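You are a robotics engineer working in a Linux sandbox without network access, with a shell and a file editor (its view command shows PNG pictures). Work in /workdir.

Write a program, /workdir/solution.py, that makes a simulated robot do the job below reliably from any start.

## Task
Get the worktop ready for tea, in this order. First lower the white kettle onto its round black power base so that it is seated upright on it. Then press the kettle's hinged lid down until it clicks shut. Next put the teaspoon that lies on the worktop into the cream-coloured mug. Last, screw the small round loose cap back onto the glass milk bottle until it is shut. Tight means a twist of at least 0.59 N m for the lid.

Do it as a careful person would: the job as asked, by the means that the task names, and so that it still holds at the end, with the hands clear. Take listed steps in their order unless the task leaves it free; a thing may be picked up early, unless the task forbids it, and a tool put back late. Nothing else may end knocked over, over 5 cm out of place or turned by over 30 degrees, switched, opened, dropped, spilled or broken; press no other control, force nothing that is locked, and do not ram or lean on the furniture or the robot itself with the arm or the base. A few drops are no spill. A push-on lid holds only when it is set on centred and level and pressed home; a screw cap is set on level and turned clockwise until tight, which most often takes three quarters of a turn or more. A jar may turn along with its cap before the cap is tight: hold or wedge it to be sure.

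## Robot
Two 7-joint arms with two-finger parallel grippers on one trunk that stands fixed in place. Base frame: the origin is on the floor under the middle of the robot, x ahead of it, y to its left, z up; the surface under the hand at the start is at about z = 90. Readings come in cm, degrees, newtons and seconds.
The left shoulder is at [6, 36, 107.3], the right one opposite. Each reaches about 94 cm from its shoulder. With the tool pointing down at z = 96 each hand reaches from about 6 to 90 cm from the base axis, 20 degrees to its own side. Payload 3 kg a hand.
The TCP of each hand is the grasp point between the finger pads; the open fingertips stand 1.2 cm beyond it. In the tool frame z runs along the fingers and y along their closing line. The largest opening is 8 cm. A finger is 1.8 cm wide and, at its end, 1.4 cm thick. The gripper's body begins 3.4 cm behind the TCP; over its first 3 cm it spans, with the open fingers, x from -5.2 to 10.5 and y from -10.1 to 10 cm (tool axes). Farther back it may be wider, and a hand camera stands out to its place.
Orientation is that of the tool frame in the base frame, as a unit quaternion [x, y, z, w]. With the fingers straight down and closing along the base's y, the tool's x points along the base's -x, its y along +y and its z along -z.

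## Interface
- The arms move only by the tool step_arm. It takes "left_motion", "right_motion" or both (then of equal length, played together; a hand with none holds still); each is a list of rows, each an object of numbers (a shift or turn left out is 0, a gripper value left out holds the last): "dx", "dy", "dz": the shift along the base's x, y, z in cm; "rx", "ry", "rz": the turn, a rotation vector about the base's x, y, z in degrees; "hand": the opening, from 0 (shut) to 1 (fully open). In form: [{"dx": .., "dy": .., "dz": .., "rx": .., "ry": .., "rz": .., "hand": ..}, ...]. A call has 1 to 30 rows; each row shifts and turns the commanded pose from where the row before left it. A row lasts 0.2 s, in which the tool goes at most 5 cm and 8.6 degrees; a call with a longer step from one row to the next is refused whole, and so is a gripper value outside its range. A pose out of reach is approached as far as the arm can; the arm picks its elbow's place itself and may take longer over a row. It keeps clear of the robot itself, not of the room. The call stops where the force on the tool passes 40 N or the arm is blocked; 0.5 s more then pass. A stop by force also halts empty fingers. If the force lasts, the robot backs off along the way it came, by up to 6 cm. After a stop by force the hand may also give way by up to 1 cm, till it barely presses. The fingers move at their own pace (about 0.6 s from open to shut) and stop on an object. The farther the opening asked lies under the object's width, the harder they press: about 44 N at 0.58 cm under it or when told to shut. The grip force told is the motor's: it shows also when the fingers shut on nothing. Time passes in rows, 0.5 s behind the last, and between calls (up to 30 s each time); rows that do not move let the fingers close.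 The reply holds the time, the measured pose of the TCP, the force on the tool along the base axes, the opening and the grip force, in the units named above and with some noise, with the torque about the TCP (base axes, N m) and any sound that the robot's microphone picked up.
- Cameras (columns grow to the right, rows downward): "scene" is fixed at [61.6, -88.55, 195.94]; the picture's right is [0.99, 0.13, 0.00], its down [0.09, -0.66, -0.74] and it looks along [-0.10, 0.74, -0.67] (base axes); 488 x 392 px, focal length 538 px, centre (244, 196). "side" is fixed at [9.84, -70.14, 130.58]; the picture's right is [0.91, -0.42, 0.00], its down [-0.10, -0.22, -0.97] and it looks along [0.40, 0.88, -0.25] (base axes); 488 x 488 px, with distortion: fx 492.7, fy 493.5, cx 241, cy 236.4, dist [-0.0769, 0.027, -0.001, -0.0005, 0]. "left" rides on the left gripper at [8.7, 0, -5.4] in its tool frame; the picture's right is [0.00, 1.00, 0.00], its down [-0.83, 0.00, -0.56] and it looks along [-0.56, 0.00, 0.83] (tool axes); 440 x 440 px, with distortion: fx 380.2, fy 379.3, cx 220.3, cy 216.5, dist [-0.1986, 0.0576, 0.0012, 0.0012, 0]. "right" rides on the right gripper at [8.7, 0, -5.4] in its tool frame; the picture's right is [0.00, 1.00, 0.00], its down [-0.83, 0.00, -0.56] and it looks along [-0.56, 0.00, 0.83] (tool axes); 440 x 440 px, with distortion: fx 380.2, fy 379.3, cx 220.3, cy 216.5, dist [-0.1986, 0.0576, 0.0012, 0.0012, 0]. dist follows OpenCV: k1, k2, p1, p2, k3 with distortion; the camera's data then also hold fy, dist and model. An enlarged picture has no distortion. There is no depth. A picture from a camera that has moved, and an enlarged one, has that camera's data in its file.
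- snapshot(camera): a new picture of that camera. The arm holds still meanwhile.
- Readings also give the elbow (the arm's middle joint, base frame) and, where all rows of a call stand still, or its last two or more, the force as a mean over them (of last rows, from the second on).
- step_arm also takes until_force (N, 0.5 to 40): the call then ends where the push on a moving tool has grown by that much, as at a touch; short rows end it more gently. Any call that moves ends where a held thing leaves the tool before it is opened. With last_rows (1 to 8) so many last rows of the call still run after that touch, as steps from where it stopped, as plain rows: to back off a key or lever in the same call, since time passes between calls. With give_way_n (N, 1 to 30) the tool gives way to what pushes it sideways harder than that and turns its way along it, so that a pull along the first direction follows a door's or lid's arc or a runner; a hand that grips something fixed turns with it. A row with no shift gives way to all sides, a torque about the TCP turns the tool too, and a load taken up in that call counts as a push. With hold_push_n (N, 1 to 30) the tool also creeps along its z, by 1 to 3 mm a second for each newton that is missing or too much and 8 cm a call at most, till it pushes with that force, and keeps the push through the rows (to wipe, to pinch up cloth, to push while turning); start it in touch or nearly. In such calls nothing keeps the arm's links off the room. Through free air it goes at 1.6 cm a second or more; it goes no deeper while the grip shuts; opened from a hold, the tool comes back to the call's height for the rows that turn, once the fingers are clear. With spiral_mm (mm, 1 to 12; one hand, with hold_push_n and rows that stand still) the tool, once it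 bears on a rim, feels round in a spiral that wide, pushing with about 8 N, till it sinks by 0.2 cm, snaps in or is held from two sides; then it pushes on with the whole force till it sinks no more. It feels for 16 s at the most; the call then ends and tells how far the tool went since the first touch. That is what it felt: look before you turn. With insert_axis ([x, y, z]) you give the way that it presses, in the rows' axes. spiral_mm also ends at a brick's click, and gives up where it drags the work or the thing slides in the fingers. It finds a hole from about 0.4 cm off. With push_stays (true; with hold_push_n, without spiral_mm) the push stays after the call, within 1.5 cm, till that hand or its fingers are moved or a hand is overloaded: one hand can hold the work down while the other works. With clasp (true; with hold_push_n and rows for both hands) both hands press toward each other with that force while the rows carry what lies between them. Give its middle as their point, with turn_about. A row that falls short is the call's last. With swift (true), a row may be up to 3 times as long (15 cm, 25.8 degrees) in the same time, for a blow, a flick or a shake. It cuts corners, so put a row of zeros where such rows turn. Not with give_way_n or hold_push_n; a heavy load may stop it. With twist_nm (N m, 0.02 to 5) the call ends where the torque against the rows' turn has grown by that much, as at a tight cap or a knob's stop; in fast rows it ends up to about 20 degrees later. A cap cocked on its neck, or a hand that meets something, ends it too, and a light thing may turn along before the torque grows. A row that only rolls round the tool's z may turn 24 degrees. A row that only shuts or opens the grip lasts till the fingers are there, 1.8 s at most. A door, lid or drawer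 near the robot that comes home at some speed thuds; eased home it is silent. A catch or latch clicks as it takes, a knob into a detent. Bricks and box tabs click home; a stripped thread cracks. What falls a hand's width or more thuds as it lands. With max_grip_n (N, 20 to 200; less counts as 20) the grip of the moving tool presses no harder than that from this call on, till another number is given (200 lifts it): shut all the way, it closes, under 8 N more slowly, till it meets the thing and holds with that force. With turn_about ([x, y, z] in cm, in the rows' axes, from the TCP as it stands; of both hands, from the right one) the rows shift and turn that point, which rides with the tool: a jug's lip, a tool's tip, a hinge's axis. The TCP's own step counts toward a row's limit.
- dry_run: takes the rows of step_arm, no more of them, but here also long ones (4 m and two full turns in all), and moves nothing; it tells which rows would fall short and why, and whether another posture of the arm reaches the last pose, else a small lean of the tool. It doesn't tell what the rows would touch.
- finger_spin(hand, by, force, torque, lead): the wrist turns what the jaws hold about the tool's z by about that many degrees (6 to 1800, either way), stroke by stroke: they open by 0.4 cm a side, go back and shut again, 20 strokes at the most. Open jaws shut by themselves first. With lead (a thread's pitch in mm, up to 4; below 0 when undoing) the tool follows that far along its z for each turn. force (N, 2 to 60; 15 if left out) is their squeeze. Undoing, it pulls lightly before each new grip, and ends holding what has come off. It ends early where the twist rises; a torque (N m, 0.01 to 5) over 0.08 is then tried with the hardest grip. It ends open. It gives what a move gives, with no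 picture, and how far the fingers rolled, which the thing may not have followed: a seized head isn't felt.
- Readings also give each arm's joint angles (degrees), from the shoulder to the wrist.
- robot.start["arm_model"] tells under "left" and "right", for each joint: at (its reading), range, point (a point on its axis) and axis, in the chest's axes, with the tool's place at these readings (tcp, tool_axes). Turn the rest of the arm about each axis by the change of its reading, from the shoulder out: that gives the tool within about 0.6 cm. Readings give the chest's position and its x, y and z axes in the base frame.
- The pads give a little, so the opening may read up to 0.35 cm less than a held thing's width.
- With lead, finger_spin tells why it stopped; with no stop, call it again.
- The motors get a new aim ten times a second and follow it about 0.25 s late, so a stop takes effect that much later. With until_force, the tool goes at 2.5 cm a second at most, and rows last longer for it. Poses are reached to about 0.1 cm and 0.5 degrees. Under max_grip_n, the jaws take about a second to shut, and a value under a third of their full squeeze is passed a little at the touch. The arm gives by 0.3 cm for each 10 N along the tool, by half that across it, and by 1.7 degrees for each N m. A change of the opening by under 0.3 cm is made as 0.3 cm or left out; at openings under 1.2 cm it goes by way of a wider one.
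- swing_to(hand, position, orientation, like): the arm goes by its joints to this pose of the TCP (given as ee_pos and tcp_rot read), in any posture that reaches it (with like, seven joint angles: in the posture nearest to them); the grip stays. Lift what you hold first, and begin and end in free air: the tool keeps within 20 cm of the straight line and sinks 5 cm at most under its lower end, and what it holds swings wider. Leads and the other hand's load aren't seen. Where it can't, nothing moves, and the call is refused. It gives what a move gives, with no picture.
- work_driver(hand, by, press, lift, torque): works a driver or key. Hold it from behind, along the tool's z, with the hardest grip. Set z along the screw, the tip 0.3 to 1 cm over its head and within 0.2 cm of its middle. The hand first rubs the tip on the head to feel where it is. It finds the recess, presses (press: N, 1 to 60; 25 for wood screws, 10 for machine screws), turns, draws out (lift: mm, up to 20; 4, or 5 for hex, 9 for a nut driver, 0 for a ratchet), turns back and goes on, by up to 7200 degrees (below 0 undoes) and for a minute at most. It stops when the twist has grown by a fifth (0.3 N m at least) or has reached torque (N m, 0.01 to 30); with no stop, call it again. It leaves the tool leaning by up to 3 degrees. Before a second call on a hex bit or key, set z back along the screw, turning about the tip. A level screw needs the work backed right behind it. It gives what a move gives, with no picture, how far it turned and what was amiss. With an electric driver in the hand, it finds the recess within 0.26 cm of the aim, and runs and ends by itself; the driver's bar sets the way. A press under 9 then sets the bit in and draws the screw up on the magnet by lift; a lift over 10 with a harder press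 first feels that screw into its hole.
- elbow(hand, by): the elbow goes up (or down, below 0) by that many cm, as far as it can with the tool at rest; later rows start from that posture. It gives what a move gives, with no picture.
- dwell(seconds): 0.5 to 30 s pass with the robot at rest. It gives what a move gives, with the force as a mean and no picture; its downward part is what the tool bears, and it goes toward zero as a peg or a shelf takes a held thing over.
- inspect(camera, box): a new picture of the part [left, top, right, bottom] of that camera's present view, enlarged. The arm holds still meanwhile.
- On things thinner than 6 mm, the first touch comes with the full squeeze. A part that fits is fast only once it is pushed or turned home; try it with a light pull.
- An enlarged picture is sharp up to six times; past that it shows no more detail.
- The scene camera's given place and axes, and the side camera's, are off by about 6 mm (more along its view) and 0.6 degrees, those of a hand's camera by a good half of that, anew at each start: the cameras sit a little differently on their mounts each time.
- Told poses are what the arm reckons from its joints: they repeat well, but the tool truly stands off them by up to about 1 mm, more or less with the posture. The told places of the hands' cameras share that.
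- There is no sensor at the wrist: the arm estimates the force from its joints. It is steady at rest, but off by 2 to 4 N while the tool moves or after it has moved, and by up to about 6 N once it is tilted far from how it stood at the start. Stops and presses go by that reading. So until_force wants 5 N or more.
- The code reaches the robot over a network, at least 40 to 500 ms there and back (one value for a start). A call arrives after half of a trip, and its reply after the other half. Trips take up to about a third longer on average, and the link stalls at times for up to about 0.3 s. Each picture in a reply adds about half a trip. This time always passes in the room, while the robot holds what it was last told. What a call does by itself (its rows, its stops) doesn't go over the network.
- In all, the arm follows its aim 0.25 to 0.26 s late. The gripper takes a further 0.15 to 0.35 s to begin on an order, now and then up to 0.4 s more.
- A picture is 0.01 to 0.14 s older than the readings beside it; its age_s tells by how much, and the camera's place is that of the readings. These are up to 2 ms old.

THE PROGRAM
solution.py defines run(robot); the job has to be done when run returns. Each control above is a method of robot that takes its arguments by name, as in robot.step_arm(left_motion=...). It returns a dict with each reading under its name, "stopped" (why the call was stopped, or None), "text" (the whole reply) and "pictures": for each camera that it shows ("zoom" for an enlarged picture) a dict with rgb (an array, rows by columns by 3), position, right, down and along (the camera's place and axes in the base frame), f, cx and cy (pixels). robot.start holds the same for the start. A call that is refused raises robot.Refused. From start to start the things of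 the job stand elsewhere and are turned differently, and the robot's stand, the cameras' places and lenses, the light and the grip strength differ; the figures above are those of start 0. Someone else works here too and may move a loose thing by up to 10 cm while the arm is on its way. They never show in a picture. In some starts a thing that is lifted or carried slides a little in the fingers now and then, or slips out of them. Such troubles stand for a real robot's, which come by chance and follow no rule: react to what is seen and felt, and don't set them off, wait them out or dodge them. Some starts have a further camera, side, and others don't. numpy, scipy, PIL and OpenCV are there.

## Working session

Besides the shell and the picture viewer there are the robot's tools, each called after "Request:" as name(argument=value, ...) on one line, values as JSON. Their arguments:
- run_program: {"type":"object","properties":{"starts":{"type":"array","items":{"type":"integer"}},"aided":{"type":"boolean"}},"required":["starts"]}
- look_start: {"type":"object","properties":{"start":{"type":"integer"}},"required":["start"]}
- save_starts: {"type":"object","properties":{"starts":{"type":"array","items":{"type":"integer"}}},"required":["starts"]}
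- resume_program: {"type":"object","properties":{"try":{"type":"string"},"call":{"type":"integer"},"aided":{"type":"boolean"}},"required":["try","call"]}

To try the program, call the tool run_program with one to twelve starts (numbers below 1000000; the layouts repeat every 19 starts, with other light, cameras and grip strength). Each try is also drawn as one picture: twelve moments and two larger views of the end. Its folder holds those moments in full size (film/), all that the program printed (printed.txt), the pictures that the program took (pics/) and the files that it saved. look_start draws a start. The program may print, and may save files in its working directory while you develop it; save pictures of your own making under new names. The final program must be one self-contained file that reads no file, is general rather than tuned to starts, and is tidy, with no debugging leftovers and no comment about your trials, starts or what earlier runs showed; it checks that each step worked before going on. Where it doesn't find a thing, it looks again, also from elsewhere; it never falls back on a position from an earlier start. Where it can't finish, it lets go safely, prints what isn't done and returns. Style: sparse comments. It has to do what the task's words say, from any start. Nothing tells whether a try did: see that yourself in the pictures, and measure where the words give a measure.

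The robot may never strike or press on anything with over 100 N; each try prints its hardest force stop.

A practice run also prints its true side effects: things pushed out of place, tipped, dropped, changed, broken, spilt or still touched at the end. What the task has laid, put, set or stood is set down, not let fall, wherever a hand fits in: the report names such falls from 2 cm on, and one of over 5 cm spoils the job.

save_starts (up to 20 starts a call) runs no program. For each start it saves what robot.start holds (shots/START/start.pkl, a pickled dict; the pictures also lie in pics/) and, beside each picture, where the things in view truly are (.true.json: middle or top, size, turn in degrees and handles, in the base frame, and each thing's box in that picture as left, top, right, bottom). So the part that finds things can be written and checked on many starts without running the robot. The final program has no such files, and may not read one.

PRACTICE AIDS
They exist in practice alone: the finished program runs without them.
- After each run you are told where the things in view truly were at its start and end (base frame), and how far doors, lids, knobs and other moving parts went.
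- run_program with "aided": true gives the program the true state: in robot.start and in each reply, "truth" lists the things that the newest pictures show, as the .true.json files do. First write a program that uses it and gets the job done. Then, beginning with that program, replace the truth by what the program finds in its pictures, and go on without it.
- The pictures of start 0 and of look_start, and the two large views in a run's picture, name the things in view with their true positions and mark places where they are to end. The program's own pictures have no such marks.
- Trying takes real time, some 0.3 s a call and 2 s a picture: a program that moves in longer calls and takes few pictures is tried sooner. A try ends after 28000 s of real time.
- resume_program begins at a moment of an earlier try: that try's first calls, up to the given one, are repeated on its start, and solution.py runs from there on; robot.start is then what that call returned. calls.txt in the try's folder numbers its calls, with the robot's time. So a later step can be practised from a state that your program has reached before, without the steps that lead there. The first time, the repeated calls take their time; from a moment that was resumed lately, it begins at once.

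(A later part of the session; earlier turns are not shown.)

Request:
run_program(starts=[2075,2076,2077,2078,2079,2080,2081,2082,2083,2084,2085,2086])

```text
start 2075: the program ran to its end; ended at 745 s after 392 calls; force stops 0; side effects: none; picture: runs/066_start2075/film.png
truly, at the start (base frame, cm): kettle middle [43.1, 32.4, 99.8], turned 38.0 degrees; kettle base top [89.4, 36.2, 91.7], turned -23.0 degrees; kettle lid middle [44.7, 33.8, 115.6], turned to 81.8 degrees (shut 0.0, open 82.0); teaspoon middle [39.8, -8.1, 90.7], turned -150.0 degrees; mug middle [48.3, 7.7, 94.7], turned 50.0 degrees; glass milk bottle middle [61.2, -4.5, 99.4], turned -58.0 degrees
truly, at the end (base frame, cm): kettle middle [89.0, 33.0, 101.4], turned -101.0 degrees; kettle base top [89.4, 36.2, 91.7], turned -23.0 degrees; kettle lid middle [89.6, 35.7, 111.5], turned to -0.0 degrees (shut 0.0, open 82.0); teaspoon middle [47.5, 7.7, 96.8], turned -104.0 degrees; mug middle [48.3, 7.7, 94.7], turned 50.0 degrees; glass milk bottle middle [60.9, -4.0, 99.4], turned -58.0 degrees
truly, parts that move: kettle lid turns from 0 (shut) to 82 (open) degrees: 81.8 at the start, -0 to 81.9 on the way, -0 at the end; kitchen scale tare button slides from 0 (shut) to 2 (open) mm: -0 at the start, -0 to -0 on the way, -0 at the end; kettle switch turns from 0 (shut) to 14 (open) degrees: 0 at the start, 0 to 0 on the way, 0 at the end; dial turns from 0 (shut) to 355 (open) degrees: 0 at the start, 0 to 0 on the way, 0 at the end; left crockery cupboard door turns from 0 (shut) to 108 (open) degrees: 0 at the start, 0 to 0 on the way, 0 at the end; second drawer slides from 0 (shut) to 475 (open) mm: 0 at the start, 0 to 0 on the way, 0 at the end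; top drawer slides from 0 (shut) to 475 (open) mm: 0 at the start, 0 to 0 on the way, 0 at the end
seat_kettle: the left hand did not get where it should: stopped in row 2 (left hand): the force on the tool changed by as much as was asked; the commanded pose now lies on the row's line, as far along as the tool got
seat_kettle: the left arm left its way: stopped (left hand): the arm was blocked (upper arm on something outside); the commanded pose is now the measured one
seat_kettle: the left arm left its way: None
All done.

start 2076: the program ran to its end; ended at 736 s after 347 calls; force stops 0; side effects: none; picture: runs/066_start2076/film.png
truly, at the start (base frame, cm): kettle middle [13.4, 77.2, 99.8], turned 130.0 degrees; kettle base top [57.0, 98.2, 91.7], turned 28.0 degrees; kettle lid middle [11.9, 78.9, 115.6], turned to 81.8 degrees (shut 0.0, open 82.0); teaspoon middle [56.7, 21.1, 90.7], turned 107.0 degrees; mug middle [41.2, 43.1, 94.7], turned 157.0 degrees; glass milk bottle middle [60.6, 58.9, 99.4], turned 63.0 degrees
truly, at the end (base frame, cm): kettle middle [54.0, 96.7, 101.4], turned -159.0 degrees; kettle base top [57.0, 98.2, 91.7], turned 28.0 degrees; kettle lid middle [56.6, 97.7, 111.5], turned to -0.0 degrees (shut 0.0, open 82.0); teaspoon middle [43.3, 40.7, 96.9], turned 105.0 degrees; mug middle [41.2, 43.1, 94.7], turned 157.0 degrees; glass milk bottle middle [60.7, 58.3, 99.4], turned 64.0 degrees
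truly, parts that move: kettle lid turns from 0 (shut) to 82 (open) degrees: 81.8 at the start, -0 to 81.9 on the way, -0 at the end; kettle switch turns from 0 (shut) to 14 (open) degrees: 0 at the start, 0 to 0 on the way, 0 at the end; dial turns from 0 (shut) to 355 (open) degrees: 0 at the start, 0 to 0 on the way, 0 at the end; kitchen scale tare button slides from 0 (shut) to 2 (open) mm: -0 at the start, -0 to -0 on the way, -0 at the end; top drawer slides from 0 (shut) to 475 (open) mm: 0 at the start, 0 to 0 on the way, 0 at the end; dishwasher power button slides from 0 (shut) to 2 (open) mm: -0 at the start, -0 to -0 on the way, -0 at the end; second drawer slides from 0 (shut) to 475 (open) mm: 0 at the start, 0 to 0 on the way, 0 at the end; dishwasher program dial turns from 0 (shut) to 240 (open) degrees: 0 at the start, 0 to 0 on the way, 0 at the end
All done.

start 2077: the program ran to its end; ended at 680 s after 367 calls; force stops 0; side effects: none; picture: runs/066_start2077/film.png
truly, at the start (base frame, cm): kettle middle [48.7, 37.0, 99.8], turned -27.0 degrees; kettle base top [94.9, 40.0, 91.7], turned -73.0 degrees; kettle lid middle [50.7, 36.1, 115.6], turned to 81.8 degrees (shut 0.0, open 82.0); teaspoon middle [43.7, -10.0, 90.7], turned -157.0 degrees; mug middle [55.7, 9.0, 94.7], turned -5.0 degrees; glass milk bottle middle [68.3, -1.9, 99.4], turned -151.0 degrees; lid middle [55.0, -17.0, 90.6], turned -90.0 degrees
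truly, at the end (base frame, cm): kettle middle [94.7, 37.0, 101.4], turned -94.0 degrees; kettle base top [94.9, 40.0, 91.7], turned -73.0 degrees; kettle lid middle [95.0, 39.7, 111.5], turned to -0.0 degrees (shut 0.0, open 82.0); teaspoon middle [55.3, 10.9, 97.0], turned -132.0 degrees; mug middle [55.7, 9.2, 94.7], turned -4.0 degrees; glass milk bottle middle [68.1, -2.1, 99.4], turned -153.0 degrees
truly, parts that move: kettle lid turns from 0 (shut) to 82 (open) degrees: 81.8 at the start, -0 to 82 on the way, -0 at the end; kitchen scale tare button slides from 0 (shut) to 2 (open) mm: -0 at the start, -0 to -0 on the way, -0 at the end; kettle switch turns from 0 (shut) to 14 (open) degrees: 0 at the start, 0 to 0 on the way, 0 at the end; dial turns from 0 (shut) to 355 (open) degrees: 0 at the start, 0 to 0 on the way, 0 at the end; top drawer slides from 0 (shut) to 475 (open) mm: 0 at the start, 0 to 0 on the way, 0 at the end; second drawer slides from 0 (shut) to 475 (open) mm: 0 at the start, 0 to 0 on the way, 0 at the end; third drawer slides from 0 (shut) to 475 (open) mm: 0 at the start, 0 to 0 on the way, 0 at the end; left crockery cupboard door turns from 0 (shut) to 108 (open) degrees: 0 at the start, 0 to 0 on the way, 0 at the end
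cap_bottle: the bottle slid in the fingers
All done.

start 2078: the program ran to its end; ended at 459 s after 246 calls; force stops 0; side effects: none; picture: runs/066_start2078/film.png
truly, at the start (base frame, cm): kettle middle [50.7, 22.4, 99.8], turned -176.0 degrees; kettle base top [98.9, 45.3, 91.7], turned -55.0 degrees; kettle lid middle [48.5, 22.1, 115.6], turned to 81.8 degrees (shut 0.0, open 82.0); teaspoon middle [61.8, -24.2, 90.7], turned -166.0 degrees; mug middle [49.9, -2.9, 94.7], turned -38.0 degrees; glass milk bottle middle [74.6, -8.1, 99.4], turned 72.0 degrees; kettle switch middle [47.5, 31.8, 92.2], turned to 0.0 degrees (shut 0.0, open 14.0)
truly, at the end (base frame, cm): kettle middle [96.3, 44.8, 101.4], turned -168.0 degrees; kettle base top [98.9, 45.3, 91.7], turned -55.0 degrees; kettle lid middle [99.0, 45.3, 111.5], turned to -0.0 degrees (shut 0.0, open 82.0); teaspoon middle [47.8, 2.4, 97.0], turned -90.0 degrees; mug middle [49.4, -0.6, 94.7], turned -34.0 degrees; glass milk bottle middle [74.6, -8.2, 99.4], turned 70.0 degrees
truly, parts that move: kettle lid turns from 0 (shut) to 82 (open) degrees: 81.8 at the start, -0 to 82 on the way, -0 at the end; kettle switch turns from 0 (shut) to 14 (open) degrees: 0 at the start, 0 to 0 on the way, 0 at the end; kitchen scale tare button slides from 0 (shut) to 2 (open) mm: -0 at the start, -0 to -0 on the way, -0 at the end; dial turns from 0 (shut) to 355 (open) degrees: 0 at the start, 0 to 0 on the way, 0 at the end; top drawer slides from 0 (shut) to 475 (open) mm: 0 at the start, 0 to 0 on the way, 0 at the end; second drawer slides from 0 (shut) to 475 (open) mm: 0 at the start, 0 to 0 on the way, 0 at the end; third drawer slides from 0 (shut) to 475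 (open) mm: 0 at the start, 0 to 0 on the way, 0 at the end; left crockery cupboard door turns from 0 (shut) to 108 (open) degrees: 0 at the start, 0 to 0 on the way, 0 at the end
All done.

start 2079: the program ran to its end; ended at 758 s after 410 calls; force stops 0; side effects: none; picture: runs/066_start2079/film.png
truly, at the start (base frame, cm): kettle middle [46.3, 38.0, 99.8], turned 117.0 degrees; kettle base top [96.7, 46.1, 92.0], turned -110.0 degrees; kettle lid middle [45.3, 39.9, 115.6], turned to 81.8 degrees (shut 0.0, open 82.0); teaspoon middle [49.3, -23.0, 90.7], turned -1.0 degrees; mug middle [42.9, 8.8, 94.7], turned 23.0 degrees; glass milk bottle middle [72.5, -3.9, 99.4], turned -94.0 degrees; lid middle [55.0, -12.0, 90.6], turned -90.0 degrees
truly, at the end (base frame, cm): kettle middle [96.8, 42.9, 101.7], turned -85.0 degrees; kettle base top [96.7, 46.0, 92.0], turned -110.0 degrees; kettle lid middle [96.2, 45.6, 111.8], turned to -0.0 degrees (shut 0.0, open 82.0); teaspoon middle [40.0, 6.5, 97.0], turned 54.0 degrees; mug middle [42.9, 8.8, 94.7], turned 23.0 degrees; glass milk bottle middle [72.3, -4.0, 99.4], turned -95.0 degrees
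truly, parts that move: kettle lid turns from 0 (shut) to 82 (open) degrees: 81.8 at the start, -0 to 81.9 on the way, -0 at the end; dial turns from 0 (shut) to 355 (open) degrees: 0 at the start, 0 to 0 on the way, 0 at the end; kettle switch turns from 0 (shut) to 14 (open) degrees: 0 at the start, 0 to 0 on the way, 0 at the end; kitchen scale tare button slides from 0 (shut) to 2 (open) mm: -0 at the start, -0 to -0 on the way, -0 at the end; top drawer slides from 0 (shut) to 475 (open) mm: 0 at the start, 0 to 0 on the way, 0 at the end; second drawer slides from 0 (shut) to 475 (open) mm: 0 at the start, 0 to 0 on the way, 0 at the end
cap_bottle: the bottle slid in the fingers
return_bottle: the bottle slid in the fingers
All done.

start 2080: the program ran to its end; ended at 522 s after 299 calls; force stops 0; side effects: none; picture: runs/066_start2080/film.png
truly, at the start (base frame, cm): kettle middle [45.2, 48.3, 99.8], turned -91.0 degrees; kettle base top [98.3, 44.5, 91.7], turned -139.0 degrees; kettle lid middle [45.2, 46.1, 115.6], turned to 81.8 degrees (shut 0.0, open 82.0); teaspoon middle [43.4, 5.7, 90.7], turned -68.0 degrees; mug middle [55.7, 10.2, 94.7], turned 50.0 degrees; glass milk bottle middle [67.4, -1.3, 99.4], turned -1.0 degrees; lid middle [55.0, -12.0, 90.6], turned -90.0 degrees
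truly, at the end (base frame, cm): kettle middle [95.4, 45.0, 101.4], turned 172.0 degrees; kettle base top [98.3, 44.5, 91.7], turned -139.0 degrees; kettle lid middle [98.2, 44.6, 111.5], turned to -0.0 degrees (shut 0.0, open 82.0); teaspoon middle [55.5, 10.2, 96.8], turned -122.0 degrees; mug middle [55.7, 10.2, 94.7], turned 50.0 degrees; glass milk bottle middle [68.4, 0.4, 99.4], turned -1.0 degrees
truly, parts that move: kettle lid turns from 0 (shut) to 82 (open) degrees: 81.8 at the start, -0 to 82 on the way, -0 at the end; kitchen scale tare button slides from 0 (shut) to 2 (open) mm: -0 at the start, -0 to -0 on the way, -0 at the end; kettle switch turns from 0 (shut) to 14 (open) degrees: 0 at the start, 0 to 0 on the way, 0 at the end; dial turns from 0 (shut) to 355 (open) degrees: 0 at the start, 0 to 0 on the way, 0 at the end; top drawer slides from 0 (shut) to 475 (open) mm: 0 at the start, 0 to 0 on the way, 0 at the end; second drawer slides from 0 (shut) to 475 (open) mm: 0 at the start, 0 to 0 on the way, 0 at the end; third drawer slides from 0 (shut) to 475 (open) mm: 0 at the start, 0 to 0 on the way, 0 at the end
All done.

start 2081: the program ran to its end; ended at 535 s after 306 calls; force stops 0; side effects: none; picture: runs/066_start2081/film.png
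truly, at the start (base frame, cm): kettle middle [48.3, 42.0, 99.8], turned -165.0 degrees; kettle base top [98.4, 28.9, 92.1], turned -109.0 degrees; kettle lid middle [46.2, 41.3, 115.6], turned to 81.8 degrees (shut 0.0, open 82.0); teaspoon middle [41.2, -16.8, 90.7], turned 80.0 degrees; mug middle [54.9, 6.9, 94.7], turned -16.0 degrees; glass milk bottle middle [53.4, -7.8, 99.4], turned -179.0 degrees; kettle switch middle [43.4, 50.6, 92.2], turned to 0.0 degrees (shut 0.0, open 14.0)
truly, at the end (base frame, cm): kettle middle [95.9, 30.5, 101.6], turned 151.0 degrees; kettle base top [98.6, 29.1, 92.0], turned -110.0 degrees; kettle lid middle [97.9, 29.3, 111.8], turned to -0.0 degrees (shut 0.0, open 82.0); teaspoon middle [52.3, 5.7, 96.9], turned 70.0 degrees; mug middle [54.9, 6.9, 94.7], turned -16.0 degrees; glass milk bottle middle [53.4, -7.7, 99.4], turned 174.0 degrees
truly, parts that move: kettle lid turns from 0 (shut) to 82 (open) degrees: 81.8 at the start, -0 to 81.9 on the way, -0 at the end; kettle switch turns from 0 (shut) to 14 (open) degrees: 0 at the start, 0 to 0 on the way, 0 at the end; dial turns from 0 (shut) to 355 (open) degrees: 0 at the start, 0 to 0 on the way, 0 at the end; kitchen scale tare button slides from 0 (shut) to 2 (open) mm: -0 at the start, -0 to -0 on the way, -0 at the end; left crockery cupboard door turns from 0 (shut) to 108 (open) degrees: 0 at the start, 0 to 0 on the way, 0 at the end; top drawer slides from 0 (shut) to 475 (open) mm: 0 at the start, 0 to 0 on the way, 0 at the end; second drawer slides from 0 (shut) to 475 (open) mm: 0 at the start, 0 to 0 on the way, 0 at the end; dishwasher program dial turns from 0 (shut) to 240 (open) degrees: 0 at the start, 0 to 0 on the way, 0 at the end
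All done.

start 2082: the program ran to its end; ended at 868 s after 435 calls; force stops 0; side effects: none; picture: runs/066_start2082/film.png
truly, at the start (base frame, cm): kettle middle [52.1, 36.8, 99.8], turned 112.0 degrees; kettle base top [98.2, 47.1, 91.7], turned -145.0 degrees; kettle lid middle [51.2, 38.8, 115.6], turned to 81.8 degrees (shut 0.0, open 82.0); teaspoon middle [50.1, -10.4, 90.7], turned -97.0 degrees; mug middle [62.1, 10.0, 94.7], turned -74.0 degrees; glass milk bottle middle [82.2, -8.8, 99.4], turned -117.0 degrees; crockery cupboard light button middle [88.4, -3.0, 140.6], slid to -0.0 (shut 0.0, open 0.2); lid middle [60.0, -17.0, 90.6], turned -90.0 degrees
truly, at the end (base frame, cm): kettle middle [97.6, 44.6, 101.4], turned -104.0 degrees; kettle base top [98.2, 47.1, 91.7], turned -145.0 degrees; kettle lid middle [98.3, 47.3, 111.5], turned to -0.0 degrees (shut 0.0, open 82.0); teaspoon middle [63.1, 13.1, 97.0], turned -138.0 degrees; mug middle [62.1, 10.0, 94.7], turned -74.0 degrees; glass milk bottle middle [82.3, -8.9, 99.4], turned -120.0 degrees
truly, parts that move: kettle lid turns from 0 (shut) to 82 (open) degrees: 81.8 at the start, -0 to 82 on the way, -0 at the end; crockery cupboard light button slides from 0 (shut) to 2 (open) mm: -0 at the start, -0 to -0 on the way, -0 at the end; kitchen scale tare button slides from 0 (shut) to 2 (open) mm: -0 at the start, -0 to -0 on the way, -0 at the end; dial turns from 0 (shut) to 355 (open) degrees: 0 at the start, 0 to 0 on the way, 0 at the end; kettle switch turns from 0 (shut) to 14 (open) degrees: 0 at the start, 0 to 0 on the way, 0 at the end; top drawer slides from 0 (shut) to 475 (open) mm: 0 at the start, 0 to 0 on the way, 0 at the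 end; second drawer slides from 0 (shut) to 475 (open) mm: 0 at the start, 0 to 0 on the way, 0 at the end; left crockery cupboard door turns from 0 (shut) to 108 (open) degrees: 0 at the start, 0 to 0 on the way, 0 at the end
cap_bottle: the bottle slid in the fingers
return_bottle: the bottle slid in the fingers
All done.

start 2083: the program ran to its end; ended at 682 s after 374 calls; force stops 0; side effects: none; picture: runs/066_start2083/film.png
truly, at the start (base frame, cm): kettle middle [56.4, 31.7, 99.8], turned 76.0 degrees; kettle base top [95.8, 41.3, 91.7], turned -33.0 degrees; kettle lid middle [56.9, 33.9, 115.6], turned to 81.8 degrees (shut 0.0, open 82.0); teaspoon middle [55.2, -5.8, 90.7], turned -173.0 degrees; mug middle [70.1, 5.6, 94.7], turned 175.0 degrees; glass milk bottle middle [78.9, -4.8, 99.4], turned 162.0 degrees; lid middle [60.0, -12.0, 90.6], turned -90.0 degrees; crockery cupboard light button middle [88.4, 2.0, 140.6], slid to -0.0 (shut 0.0, open 0.2)
truly, at the end (base frame, cm): kettle middle [95.5, 38.5, 101.4], turned -89.0 degrees; kettle base top [95.8, 41.3, 91.7], turned -33.0 degrees; kettle lid middle [95.5, 41.3, 111.5], turned to -0.0 degrees (shut 0.0, open 82.0); teaspoon middle [73.5, 4.7, 96.9], turned 150.0 degrees; mug middle [70.1, 5.6, 94.7], turned 175.0 degrees; glass milk bottle middle [78.8, -5.0, 99.4], turned 157.0 degrees
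truly, parts that move: kettle lid turns from 0 (shut) to 82 (open) degrees: 81.8 at the start, -0 to 82 on the way, -0 at the end; crockery cupboard light button slides from 0 (shut) to 2 (open) mm: -0 at the start, -0 to -0 on the way, -0 at the end; kettle switch turns from 0 (shut) to 14 (open) degrees: 0 at the start, 0 to 0 on the way, 0 at the end; dial turns from 0 (shut) to 355 (open) degrees: 0 at the start, 0 to 0 on the way, 0 at the end; kitchen scale tare button slides from 0 (shut) to 2 (open) mm: -0 at the start, -0 to -0 on the way, -0 at the end; top drawer slides from 0 (shut) to 475 (open) mm: 0 at the start, 0 to 0 on the way, 0 at the end; left crockery cupboard door turns from 0 (shut) to 108 (open) degrees: 0 at the start, 0 to 0 on the way, 0 at the end
seat_kettle: the kettle is no longer where it was
All done.

start 2084: the program ran to its end; ended at 559 s after 332 calls; force stops 0; side effects: none; picture: runs/066_start2084/film.png
truly, at the start (base frame, cm): kettle middle [52.4, 41.2, 99.8], turned -62.0 degrees; kettle base top [92.6, 44.6, 91.7], turned 120.0 degrees; kettle lid middle [53.4, 39.3, 115.6], turned to 81.8 degrees (shut 0.0, open 82.0); teaspoon middle [48.8, -25.5, 90.7], turned 142.0 degrees; mug middle [59.3, 8.7, 94.7], turned -114.0 degrees; glass milk bottle middle [82.8, 0.5, 99.4], turned -81.0 degrees
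truly, at the end (base frame, cm): kettle middle [91.7, 41.4, 101.4], turned -101.0 degrees; kettle lid middle [92.3, 44.2, 111.5], turned to -0.0 degrees (shut 0.0, open 82.0); teaspoon middle [61.8, 11.6, 97.1], turned -142.0 degrees; mug middle [59.3, 8.7, 94.7], turned -115.0 degrees; glass milk bottle middle [83.2, 1.1, 99.4], turned -90.0 degrees
truly, parts that move: kettle lid turns from 0 (shut) to 82 (open) degrees: 81.8 at the start, -0 to 81.9 on the way, -0 at the end; kettle switch turns from 0 (shut) to 14 (open) degrees: 0 at the start, 0 to 0 on the way, 0 at the end; dial turns from 0 (shut) to 355 (open) degrees: 0 at the start, 0 to 0 on the way, 0 at the end; kitchen scale tare button slides from 0 (shut) to 2 (open) mm: -0 at the start, -0 to -0 on the way, -0 at the end; top drawer slides from 0 (shut) to 475 (open) mm: 0 at the start, 0 to 0 on the way, 0 at the end; second drawer slides from 0 (shut) to 475 (open) mm: 0 at the start, 0 to 0 on the way, 0 at the end; third drawer slides from 0 (shut) to 475 (open) mm: 0 at the start, 0 to 0 on the way, 0 at the end
All done.

start 2085: the program ran to its end; ended at 848 s after 458 calls; force stops 0; side effects: none; picture: runs/066_start2085/film.png
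truly, at the start (base frame, cm): kettle middle [46.7, 49.4, 99.8], turned 69.0 degrees; kettle base top [93.8, 44.9, 91.7], turned -11.0 degrees; kettle lid middle [47.4, 51.5, 115.6], turned to 81.8 degrees (shut 0.0, open 82.0); teaspoon middle [57.6, -2.3, 90.7], turned -153.0 degrees; mug middle [54.2, 8.1, 94.7], turned -178.0 degrees; glass milk bottle middle [74.1, 0.6, 99.4], turned 130.0 degrees
truly, at the end (base frame, cm): kettle middle [93.1, 41.9, 101.4], turned -99.0 degrees; kettle base top [93.8, 44.9, 91.7], turned -11.0 degrees; kettle lid middle [93.6, 44.7, 111.5], turned to -0.0 degrees (shut 0.0, open 82.0); teaspoon middle [55.6, 10.0, 96.9], turned -79.0 degrees; mug middle [54.2, 8.1, 94.7], turned -178.0 degrees; glass milk bottle middle [72.9, 0.1, 99.4], turned 132.0 degrees
truly, parts that move: kettle lid turns from 0 (shut) to 82 (open) degrees: 81.8 at the start, -0 to 82 on the way, -0 at the end; kitchen scale tare button slides from 0 (shut) to 2 (open) mm: -0 at the start, -0 to -0 on the way, -0 at the end; kettle switch turns from 0 (shut) to 14 (open) degrees: 0 at the start, 0 to 0 on the way, 0 at the end; dial turns from 0 (shut) to 355 (open) degrees: 0 at the start, 0 to 0 on the way, 0 at the end; top drawer slides from 0 (shut) to 475 (open) mm: 0 at the start, 0 to 0 on the way, 0 at the end
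put_spoon: the spoon is no longer where it was
cap_bottle: the bottle slid in the fingers
All done.

start 2086: the program ran to its end; ended at 926 s after 509 calls; force stops 0; side effects: none; picture: runs/066_start2086/film.png
truly, at the start (base frame, cm): kettle middle [13.9, 70.7, 99.8], turned 20.0 degrees; kettle base top [47.0, 103.3, 91.7], turned -161.0 degrees; kettle lid middle [15.9, 71.5, 115.6], turned to 81.8 degrees (shut 0.0, open 82.0); teaspoon middle [45.0, 33.6, 90.7], turned -143.0 degrees; mug middle [38.4, 48.0, 94.7], turned -147.0 degrees; glass milk bottle middle [63.1, 50.4, 99.4], turned -143.0 degrees
truly, at the end (base frame, cm): kettle middle [49.5, 101.8, 101.4], turned -32.0 degrees; kettle base top [47.0, 103.3, 91.7], turned -161.0 degrees; kettle lid middle [47.1, 103.4, 111.5], turned to -0.0 degrees (shut 0.0, open 82.0); teaspoon middle [40.4, 48.2, 96.5], turned 112.0 degrees; mug middle [38.4, 48.0, 94.7], turned -147.0 degrees; glass milk bottle middle [63.1, 50.7, 99.4], turned -149.0 degrees
truly, parts that move: kettle lid turns from 0 (shut) to 82 (open) degrees: 81.8 at the start, -0 to 82 on the way, -0 at the end; kettle switch turns from 0 (shut) to 14 (open) degrees: 0 at the start, 0 to 0 on the way, 0 at the end; dial turns from 0 (shut) to 355 (open) degrees: 0 at the start, 0 to 0 on the way, 0 at the end; kitchen scale tare button slides from 0 (shut) to 2 (open) mm: -0 at the start, -0 to -0 on the way, -0 at the end; left crockery cupboard door turns from 0 (shut) to 108 (open) degrees: 0 at the start, 0 to 0 on the way, 0 at the end; top drawer slides from 0 (shut) to 475 (open) mm: 0 at the start, 0 to 0 on the way, 0 at the end; second drawer slides from 0 (shut) to 475 (open) mm: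 0 at the start, 0 to 0 on the way, 0 at the end; dishwasher program dial turns from 0 (shut) to 240 (open) degrees: 0 at the start, 0 to 0 on the way, 0 at the end
put_spoon: the spoon does not come free
cap_bottle: the bottle slid in the fingers
cap_bottle: the bottle slid in the fingers
return_bottle: the bottle slid in the fingers
All done.
```

```bash
cd /workdir; python3 tools/ends.py viz/ends066.png 066:2075:60.9,-4:89.4,36.2:48.3,7.7 066:2076:60.7,58.3:57,98.2:41.2,43.1 066:2077:68.1,-2.1:94.9,40:55.7,9.2 066:2078:74.6,-8.2:98.9,45.3:49.4,-0.6 066:2079:72.3,-4:96.7,46:42.9,8.8 066:2080:68.4,0.4:98.3,44.5:55.7,10.2 066:2081:53.4,-7.7:98.5,28.9:54.9,6.9 066:2082:82.3,-8.9:98.2,47.1:62.1,10 066:2083:78.8,-5:95.8,41.3:70.1,5.6 066:2084:83.2,1.1:92.6,44.6:59.3,8.7 066:2085:72.9,0.1:93.8,44.9:54.2,8.1 066:2086:63.1,50.7:47,103.3:38.4,48; awk '$2<230' runs/066_start2075/calls.txt | awk '{printf "%s:%s:%s ", $1,$2,substr($4,1,4)}' | fold -w 220; ls runs/066_start2075/pics/*.png | sed 's/.*\///' | head -40 | tr '\n' ' '
```

```text
1:1.8:dwel 2:2.0:snap 3:3.4:dwel 4:3.6:snap 5:6.4:swin 6:7.6:dwel 7:7.8:snap 8:10.3:swin 9:11.5:dwel 10:11.7:snap 11:13.7:swin 12:14.9:dwel 13:15.1:snap 14:17.0:swin 15:18.2:dwel 16:18.4:snap 17:20.0:swin 18:21.3:swin 19
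:22.5:dwel 20:22.8:snap 21:24.6:swin 22:25.8:dwel 23:26.0:snap 24:40.8:swin 25:43.3:swin 26:45.0:swin 27:46.3:dwel 28:46.5:snap 29:50.0:swin 30:51.2:dwel 31:51.5:snap 32:59.9:step 33:61.5:swin 34:64.4:swin 35:65.4:swin 3
6:66.6:dwel 37:66.8:snap 38:70.2:step 39:71.5:step 40:73.4:step 41:76.6:swin 42:78.8:swin 43:80.1:dwel 44:80.3:snap 45:82.2:swin 46:83.5:dwel 47:83.7:snap 48:85.9:swin 49:87.2:dwel 50:87.4:snap 51:90.5:swin 52:92.7:swin 
53:93.9:dwel 54:94.1:snap 55:96.7:swin 56:98.0:dwel 57:98.2:snap 58:111.8:swin 59:114.1:swin 60:116.4:swin 61:118.2:swin 62:119.4:dwel 63:119.6:snap 64:123.5:swin 65:124.7:dwel 66:124.9:snap 67:134.6:step 68:137.6:swin 6
9:140.4:swin 70:142.6:swin 71:144.0:swin 72:145.5:swin 73:148.6:swin 74:151.2:swin 75:152.7:swin 76:154.0:dwel 77:154.2:snap 78:156.8:swin 79:158.0:dwel 80:158.2:snap 81:160.1:swin 82:161.3:dwel 83:161.5:snap 84:164.6:sw
in 85:165.8:dwel 86:166.0:snap 87:168.7:swin 88:169.9:dwel 89:170.2:snap 90:184.5:swin 91:186.1:swin 92:187.7:swin 93:188.9:dwel 94:189.2:snap 95:192.7:swin 96:194.9:swin 97:196.1:dwel 98:196.3:snap 99:205.5:step 100:208
.4:swin 101:210.9:swin 102:213.6:swin 103:215.2:swin 104:216.4:dwel 105:216.6:snap 106:219.8:step 107:221.0:dwel 108:221.2:snap 109:224.0:step 110:226.7:step 111:227.9:dwel 112:228.1:snap 000_left.png 000_right.png 000_scene.png 000_side.png 002_left.png 004_right.png 008_left.png 012_left.png 015_left.png 019_left.png 024_right.png 027_right.png 034_left.png 037_left.png 046_left.png 055_left.png 059_left.png 062_left.png 068_right.png 072_right.png 080_left.png 084_left.png 098_left.png 101_left.png 105_left.png 108_right.png 112_right.png 118_left.png 123_left.png 132_left.png 135_left.png 140_left.png 143_left.png 146_left.png 149_left.png 153_left.png 156_left.png 159_left.png 162_left.png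 166_left.png 
```

View /workdir/viz/ends066.png

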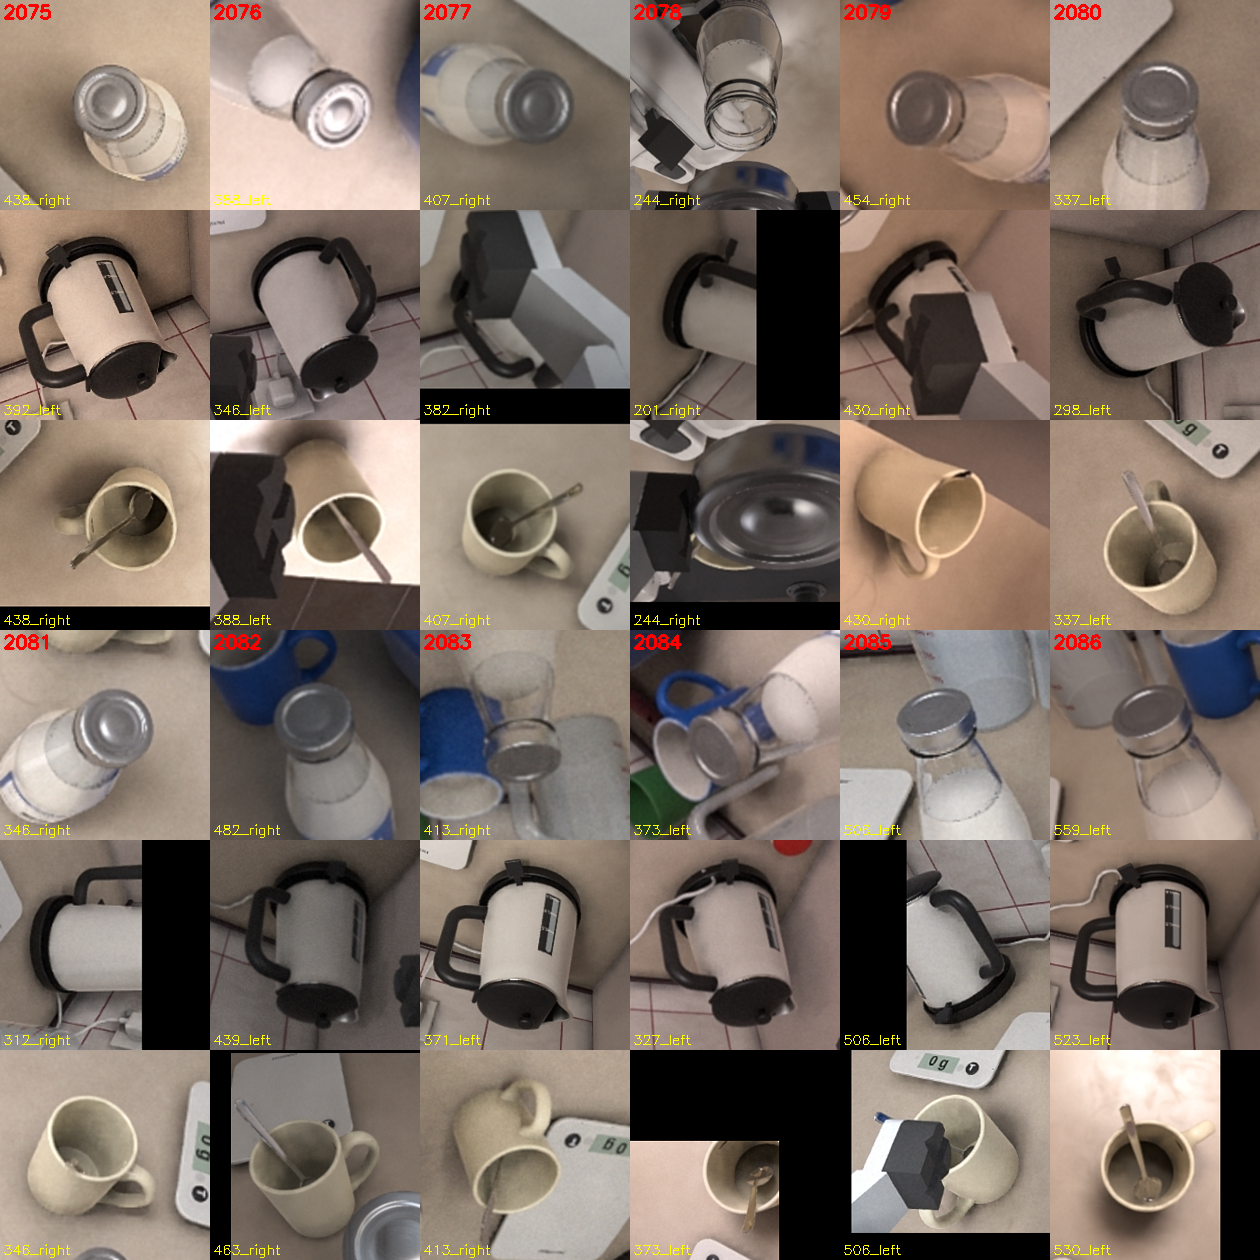

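View /workdir/runs/066_start2075/film.png

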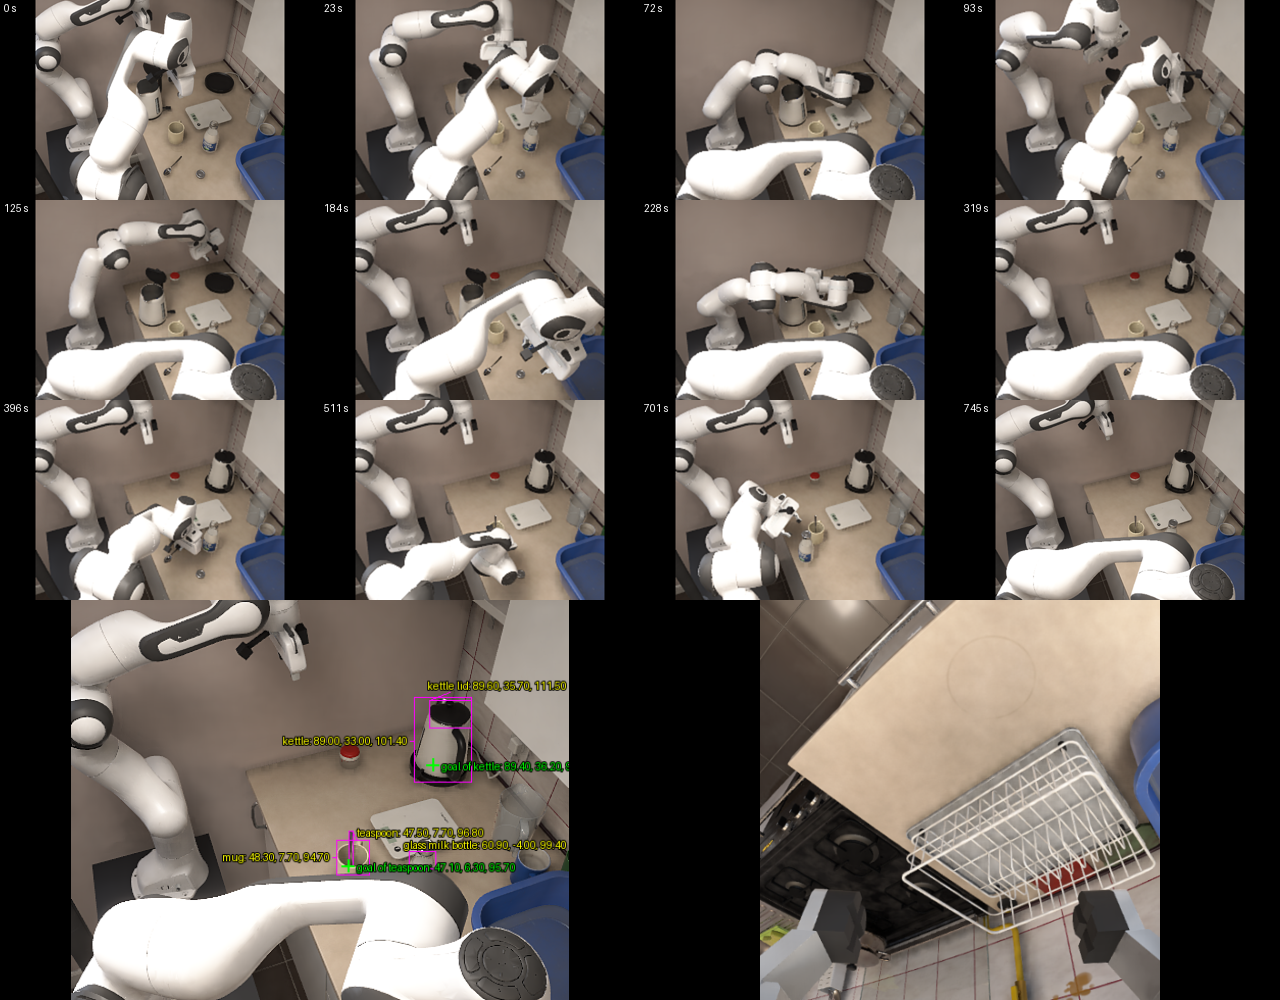

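```bash
cd /workdir && python3 - <<'E'
import cv2,glob,numpy as np
a=cv2.imread(sorted(glob.glob('runs/066_start2078/film/*'))[-1]); b=cv2.imread(sorted(glob.glob('runs/066_start2075/film/*'))[2])
cv2.imwrite('viz/t.png',np.vstack([cv2.resize(x[:, 70:570],(875,700),interpolation=cv2.INTER_CUBIC) for x in (a,b)]))
E
cat src/b_arm.py
```

```text
# ---------------------------------------------------------------- the arms

# Balls (joint, x, y, z, radius) that cover the right arm at zero readings, from its shoulder.
LINK_BALLS = np.array([
    (1, 0, -7.5, 0, 6.0), (1, 0, -2, -6, 6.5), (1, 0, 0, -14, 6.5), (1, 0, 0, -24, 8.0),
    (2, 0, 7.5, 0, 6.0), (2, 0, 3, 6, 6.5), (2, 0, 0, 13, 6.2), (2, 0, 0, 19, 6.2),
    (3, 1, 1, 25, 6.2), (3, 5, 3.5, 29, 6.0), (3, 8.2, 6, 31.6, 5.8),
    (4, 8.2, -6, 31.6, 5.8), (4, 8.2, 0, 31.6, 5.8), (4, 4, -3.5, 35, 6.0), (4, 0.3, -0.5, 40, 6.2),
    (5, 0, 0.5, 47, 6.2), (5, 0, 5, 52, 4.8), (5, 0, 7.7, 57, 3.8), (5, 0, 8.7, 62.5, 4.0),
    (5, 0, 8.2, 70, 5.2), (5, 0, 3, 70, 5.5),
    (6, 0, -1, 70, 5.2), (6, -8.8, 0, 66, 5.0), (6, -7.5, 0, 71, 5.4), (7, -8.8, 0, 77, 4.8)], float)
# Balls (x, y, z, radius) in the tool frame: hand body, wrist buttons, camera and its mount.
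HAND_BALLS = np.array(
    [(0, y, -5.6, 2.2) for y in np.linspace(-8.2, 8.2, 7)]
    + [(0, y, -8.0, 3.0) for y in np.linspace(-7.6, 7.6, 5)]
    + [(0, 6.2, -12.2, 3.0), (0, -6.2, -12.2, 3.0), (9.0, 0, -5.8, 2.0), (6.0, 0, -7.8, 1.4)]
    + [(-4.0, y, z, 1.5) for y in (-1.0, 1.0) for z in (-5.6, -7.6)], float)
LINKS, BODY = len(LINK_BALLS), len(LINK_BALLS) + len(HAND_BALLS)
REST = np.array([0.0, -32.0, 0.0, 105.0, 0.0, 100.0, 0.0])
STRAIGHTEST_ELBOW = 35.0  # nearer to full stretch, a tool pose no longer settles the posture


def finger_balls(opening):
    """The fingers, and the room that they close through."""
    return np.array([(0, s * (opening / 2 + y), z, r) for s in (-1, 0, 1)
                     for y, z, r in ((0.7, 0.3, 1.0), (1.2, -2.0, 1.4))], float)


class Arm:
    """Kinematics of one arm, for many postures at once."""

    def __init__(self, model, chest, mirrored):
        self.low, self.high = np.array(model["range"], float).T
        self.low[3] = STRAIGHTEST_ELBOW
        self.axes = unit(model["axis"])
        self.points = np.array(model["point"], float) + chest
        self.shoulder = self.points[0].copy()
        tcp = frame(np.array(model["tcp"]) + chest, Rotation.from_matrix(np.array(model["tool_axes"]).T).as_matrix())
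        links = self.links(-np.array(model["at"], float)[None])[0]
        self.axes = np.einsum("jab,jb->ja", links[:, :3, :3], self.axes)
        self.points = np.array([apply(T, p) for T, p in zip(links, self.points)])
        self.tcp = links[6] @ tcp
        self.ball_link = LINK_BALLS[:, 0].astype(int) - 1
        self.ball_place = LINK_BALLS[:, 1:4] * [1, -1 if mirrored else 1, 1] + self.shoulder
        stock = RNG.uniform(np.maximum(self.low + 8, -150), np.minimum(self.high - 8, 195), (100000, 7))
        poses = in_parts(self.pose, 5000, stock)
        useful = (np.abs(place(poses)[:, 2] - TOP - 25) < 35) & (place(poses)[:, 0] > -10) & (poses[:, 2, 2] < 0.4)
        self.stock, self.index = stock[useful], KDTree(np.c_[place(poses), 20 * poses[:, :3, 2]][useful])

    def links(self, q):
        K = np.cross(np.eye(3), self.axes[:, None, :])
        twist = frame(-(K @ self.points[..., None])[..., 0], K)
        twist[:, 3, 3] = 0
        a = np.radians(q)[..., None, None]
        T = np.eye(4) + np.sin(a) * twist + (1 - np.cos(a)) * (twist @ twist)
        for j in range(1, 7):
            T[:, j] = T[:, j - 1] @ T[:, j]
        return T

    def pose(self, q):
        return self.links(np.reshape(q, (-1, 7)))[:, 6].reshape(np.shape(q)[:-1] + (4, 4)) @ self.tcp

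    def solve(self, goals, q, rounds=30, damping=0.05):
        """Damped least squares from the postures q; gives the postures and which of them arrived."""
        q, busy = np.array(q, float), np.arange(len(q))
        for _ in range(rounds):
            links = self.links(q[busy])
            tool = links[:, 6] @ self.tcp
            miss = np.c_[(place(goals[busy]) - place(tool)) / 30, np.radians(turn_between(tool, goals[busy]))]
            far = norm(miss) > 1.5e-3
            busy, links, tool, miss = busy[far], links[far], tool[far], miss[far]
            if not len(busy):
                break
            axes = (links[..., :3, :3] @ self.axes[..., None])[..., 0]
            points = (links[..., :3, :3] @ self.points[..., None])[..., 0] + place(links)
            Jt = np.concatenate([np.cross(axes, place(tool)[:, None] - points) / 30, axes], -1)
            miss *= np.minimum(1, 0.6 / norm(miss))[:, None]
            step = Jt @ np.linalg.solve(Jt.transpose(0, 2, 1) @ Jt + damping ** 2 * np.eye(6), miss[..., None])
            q[busy] = np.clip(q[busy] + np.degrees(step[..., 0]), self.low, self.high)
        return q, ~np.isin(np.arange(len(q)), busy)

    def seeds(self, goals):
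        """For each goal, one of the stored postures that bring the tool near it."""
        near = self.index.query(np.c_[place(goals), 20 * goals[:, :3, 2]], 12)[1]
        q = self.stock[near[np.arange(len(goals)), RNG.integers(0, 12, len(goals))]]
        poses, middle = self.pose(q), (self.low[6] + self.high[6]) / 2
        roll = bearing((inv(poses) @ goals)[:, :3, 0]) * np.sign(self.axes[6] @ self.tcp[:3, 2])
        q[:, 6] = np.clip(middle + wrap(q[:, 6] + roll - middle), self.low[6], self.high[6])
        return q

    def slack(self, q):
        return np.minimum(q - self.low, self.high - q).min(-1)

    def balls(self, q, riding):
        """Centres (posture, ball, xyz) and radii of the links' balls, then of those riding on the tool."""
        links = self.links(q)
        own = links[:, self.ball_link]
        centres = (own[..., :3, :3] @ self.ball_place[..., None])[..., 0] + place(own)
        return (np.concatenate([centres, apply(links[:, 6] @ self.tcp, riding[:, :3])], 1),
                np.r_[LINK_BALLS[:, 4], riding[:, 3]])


# ---------------------------------------------------------------- obstacles and path planning

class Solid:
    """Boxes (three ranges), upright cylinders (x, y, radius, low, high) and balls (x, y, z, radius)."""

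    def __init__(self, boxes=(), cylinders=(), balls=()):
        self.boxes = np.array(boxes, float).reshape(-1, 3, 2)
        self.cylinders = np.array(cylinders, float).reshape(-1, 5)
        self.balls = np.array(balls, float).reshape(-1, 4)
        hoops = [np.c_[[x, y, z] + (r - 1) * heading(np.arange(0, 360, 25)), np.ones(15)]
                 for x, y, r, low, high in self.cylinders for z in np.arange(low + 1, high, 3.0)]
        self.shell = np.vstack(hoops + [self.balls])
        corners = np.vstack([self.boxes[..., 0], self.boxes[..., 1], self.shell[:, :3] - self.shell[:, 3:] - 3,
                             self.shell[:, :3] + self.shell[:, 3:] + 3])
        self.bounds = corners.min(0) - 12, corners.max(0) + 12

    def distance(self, points):
        """Distance of points from the surface, negative inside; only near ones are told exactly."""
        result = np.full(points.shape[:-1], 20.0)
        near = ((points > self.bounds[0]) & (points < self.bounds[1])).all(-1)
        points, best = points[near], result[near]
        for box in self.boxes:
            out = np.abs(points - box.mean(1)) - (box[:, 1] - box[:, 0]) / 2
            best = np.minimum(best, norm(np.maximum(out, 0)) + np.minimum(out.max(-1, initial=-99), 0))
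        for x, y, radius, low, high in self.cylinders:
            side = np.hypot(points[:, 0] - x, points[:, 1] - y) - radius
            end = np.abs(points[:, 2] - (low + high) / 2) - (high - low) / 2
            best = np.minimum(best, np.hypot(side.clip(0), end.clip(0)) + np.minimum(np.maximum(side, end), 0))
        if len(self.balls):
            best = np.minimum(best, (spacing(points, self.balls[:, :3]) - self.balls[:, 3]).min(-1))
        result[near] = best
        return result


def distance_to(placed, points):
    """Distance of points from the nearest of some solids, each given as (pose, solid)."""
    def nearest(part):
        return np.min([solid.distance(apply(inv(pose), part)) for pose, solid in placed], 0)

    return in_parts(nearest, 20000, points.reshape(-1, 3)).reshape(points.shape[:-1])


Plan = namedtuple("Plan", "index posture score")
Task = namedtuple("Task", "solid poses")


class Space:
    """The room that one arm and its hand have among the obstacles and over the worktop."""

    def __init__(self, arm, posture, obstacles, worktop, opening):
        self.arm, self.posture, self.obstacles, self.worktop = arm, posture, obstacles, worktop
        self.riding, self.pits = np.vstack([HAND_BALLS, finger_balls(opening)]), []

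    def laden(self, balls, pits):
        """Adds a small load, which is not to be taken into the pits."""
        self.riding, self.pits = np.vstack([self.riding, balls]), pits
        return self

    def gaps(self, centres, radii, body, task):
        """Least gap of balls; at a task only the first so many keep off the worktop and its thing.

        Gaps to these two count for more, as their places are known best."""
        least = (distance_to(self.obstacles, centres) - radii).min(-1)
        if task is not None:
            centres, radii = centres[..., :body, :], radii[:body]
            handled = (task.solid.distance(apply(inv(task.poses), centres)) - radii).min(-1)
            least = np.minimum(least, 2.5 * handled + 0.5)
        return np.minimum(least, 1.5 * (distance_to([self.worktop], centres) - radii).min(-1))

    def clearance(self, q, task=None):
        """Least gap for each posture; the arm's links count with an extra margin."""
        centres, radii = self.arm.balls(q.reshape(-1, 7), self.riding)
        padded = radii + (np.arange(len(radii)) < LINKS)
        least = self.gaps(centres[:, 4:].reshape(q.shape[:-1] + (-1, 3)), padded[4:], BODY - 4, task)
        for near, far, margin in ((slice(0, 8), slice(19, None), 1.5), (slice(8, 19), slice(LINKS, None), -1.0)):
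            own = spacing(centres[:, near], centres[:, far]) - radii[near, None] - radii[far]
            least = np.minimum(least, own.min((1, 2)).reshape(least.shape) - margin)
        if self.pits:
            least = np.minimum(least, distance_to(self.pits, centres[:, -1]).reshape(least.shape))
        return least

    def passable(self, paths, task, need=0.4):
        """The numbers of the paths along which the hand alone has room."""
        index = np.flatnonzero(norm(place(paths) - self.arm.shoulder).max(1) < 100)
        for step in RNG.permutation(paths.shape[1]):
            here = task and Task(task.solid, np.broadcast_to(task.poses, paths.shape)[index, step])
            centres = apply(paths[index, step], self.riding[:, :3])
            index = index[self.gaps(centres, self.riding[:, 3], len(HAND_BALLS), here) > need]
        return index

    def sift(self, paths, task=None, merit=0.0, tries=600, need=0.4, thrift=0.004):
        """Ranks the tool paths (path, step) that the arm can follow, each with a posture to start in.

        A task gives the solid that is handled and its pose at every step. Thrift favours nearby postures."""
        index = self.passable(paths, task, need)
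        if not len(index):
            return []
        index = np.resize(RNG.permutation(index), tries)
        q = self.arm.seeds(paths[index, 0])
        q[::4] = self.posture + RNG.normal(0, 12, q[::4].shape)
        q, fine = self.arm.solve(paths[index, 0], q)
        index, track, stride = index[fine], q[fine, None], np.zeros(fine.sum())
        for step in range(1, paths.shape[1]):
            q, fine = self.arm.solve(paths[index, step], track[:, -1], rounds=7, damping=0.02)
            stride = np.maximum(stride, np.abs(q - track[:, -1]).max(1, initial=0))
            fine &= stride < 28
            index, track, stride = index[fine], np.concatenate([track, q[:, None]], 1)[fine], stride[fine]
        if not len(index):
            return []
        poses = np.broadcast_to(task.poses if task else np.eye(4), paths.shape)[index]
        gap = in_parts(lambda q, at: self.clearance(q, task and Task(task.solid, at)), 50, track, poses)
        slack = self.arm.slack(track).min(1)
        score = (np.minimum(gap.min(1), 3) + 0.3 * np.minimum(gap, 4).mean(1) + 0.12 * np.minimum(slack, 18)
                 - 0.05 * stride + np.broadcast_to(merit, len(paths))[index]
                 - thrift * norm(track[:, 0] - self.posture) - 0.003 * norm(track[:, 0, :5] - REST[:5]))
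        fine = (gap.min(1) > need) & (slack > 4)
        return [Plan(index[i], track[i, 0], score[i]) for i in np.argsort(-score) if fine[i]]

    def route(self, goal, margin, rounds=700):
        """Postures that lead to the goal by straight joint moves (bidirectional RRT), or None."""
        start = self.posture
        ends = self.clearance(np.array([start, goal])) - 0.15

        def free(a, b):
            q = np.linspace(a, b, int(np.abs(b - a).max() / 2.0) + 2)
            need = np.minimum(ends[0] + margin * norm(q - start) / 30, ends[1] + margin * norm(q - goal) / 30)
            return (self.clearance(q) >= np.minimum(need, margin)).all()

        def grow(tree, target):
            nodes, parents = tree
            i = int(np.argmin(norm(np.array(nodes) - target)))
            way = target - nodes[i]
            new = nodes[i] + way * min(1.0, RNG.uniform(15, 70) / max(norm(way), 1e-6))
            if not free(nodes[i], new):
                return None
            nodes.append(new)
            parents.append(i)
            return new

        def branch(tree):
            i, out = len(tree[0]) - 1, []
            while i >= 0:
                out.append(tree[0][i])
                i = tree[1][i]
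            return out

        if free(start, goal):
            return [start, goal]
        trees = [([start], [-1]), ([goal], [-1])]
        for k in range(rounds):
            target = start + RNG.uniform() * (goal - start) + RNG.normal(0, 30 + 0.1 * k, 7)
            reached = new = grow(trees[k % 2], np.clip(target, self.arm.low + 4, self.arm.high - 4))
            while reached is not None:
                reached = grow(trees[1 - k % 2], new)
                if reached is not None and norm(reached - new) < 1e-6:
                    return self.shorten(branch(trees[0])[::-1] + branch(trees[1])[1:], free)
        return None

    @staticmethod
    def shorten(path, free):
        for _ in range(30):
            if len(path) < 3:
                break
            i, j = np.sort(RNG.choice(len(path) - 1, 2, replace=False))
            a, b = (path[k] + RNG.uniform() * (path[k + 1] - path[k]) for k in (i, j))
            if free(a, b):
                path = path[:i + 1] + [a, b] + path[j + 1:]
        out, i = [path[0]], 0
        while i < len(path) - 1:
            i = next(j for j in range(len(path) - 1, i, -1) if j == i + 1 or free(path[i], path[j]))
            out.append(path[i])
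        return out
```

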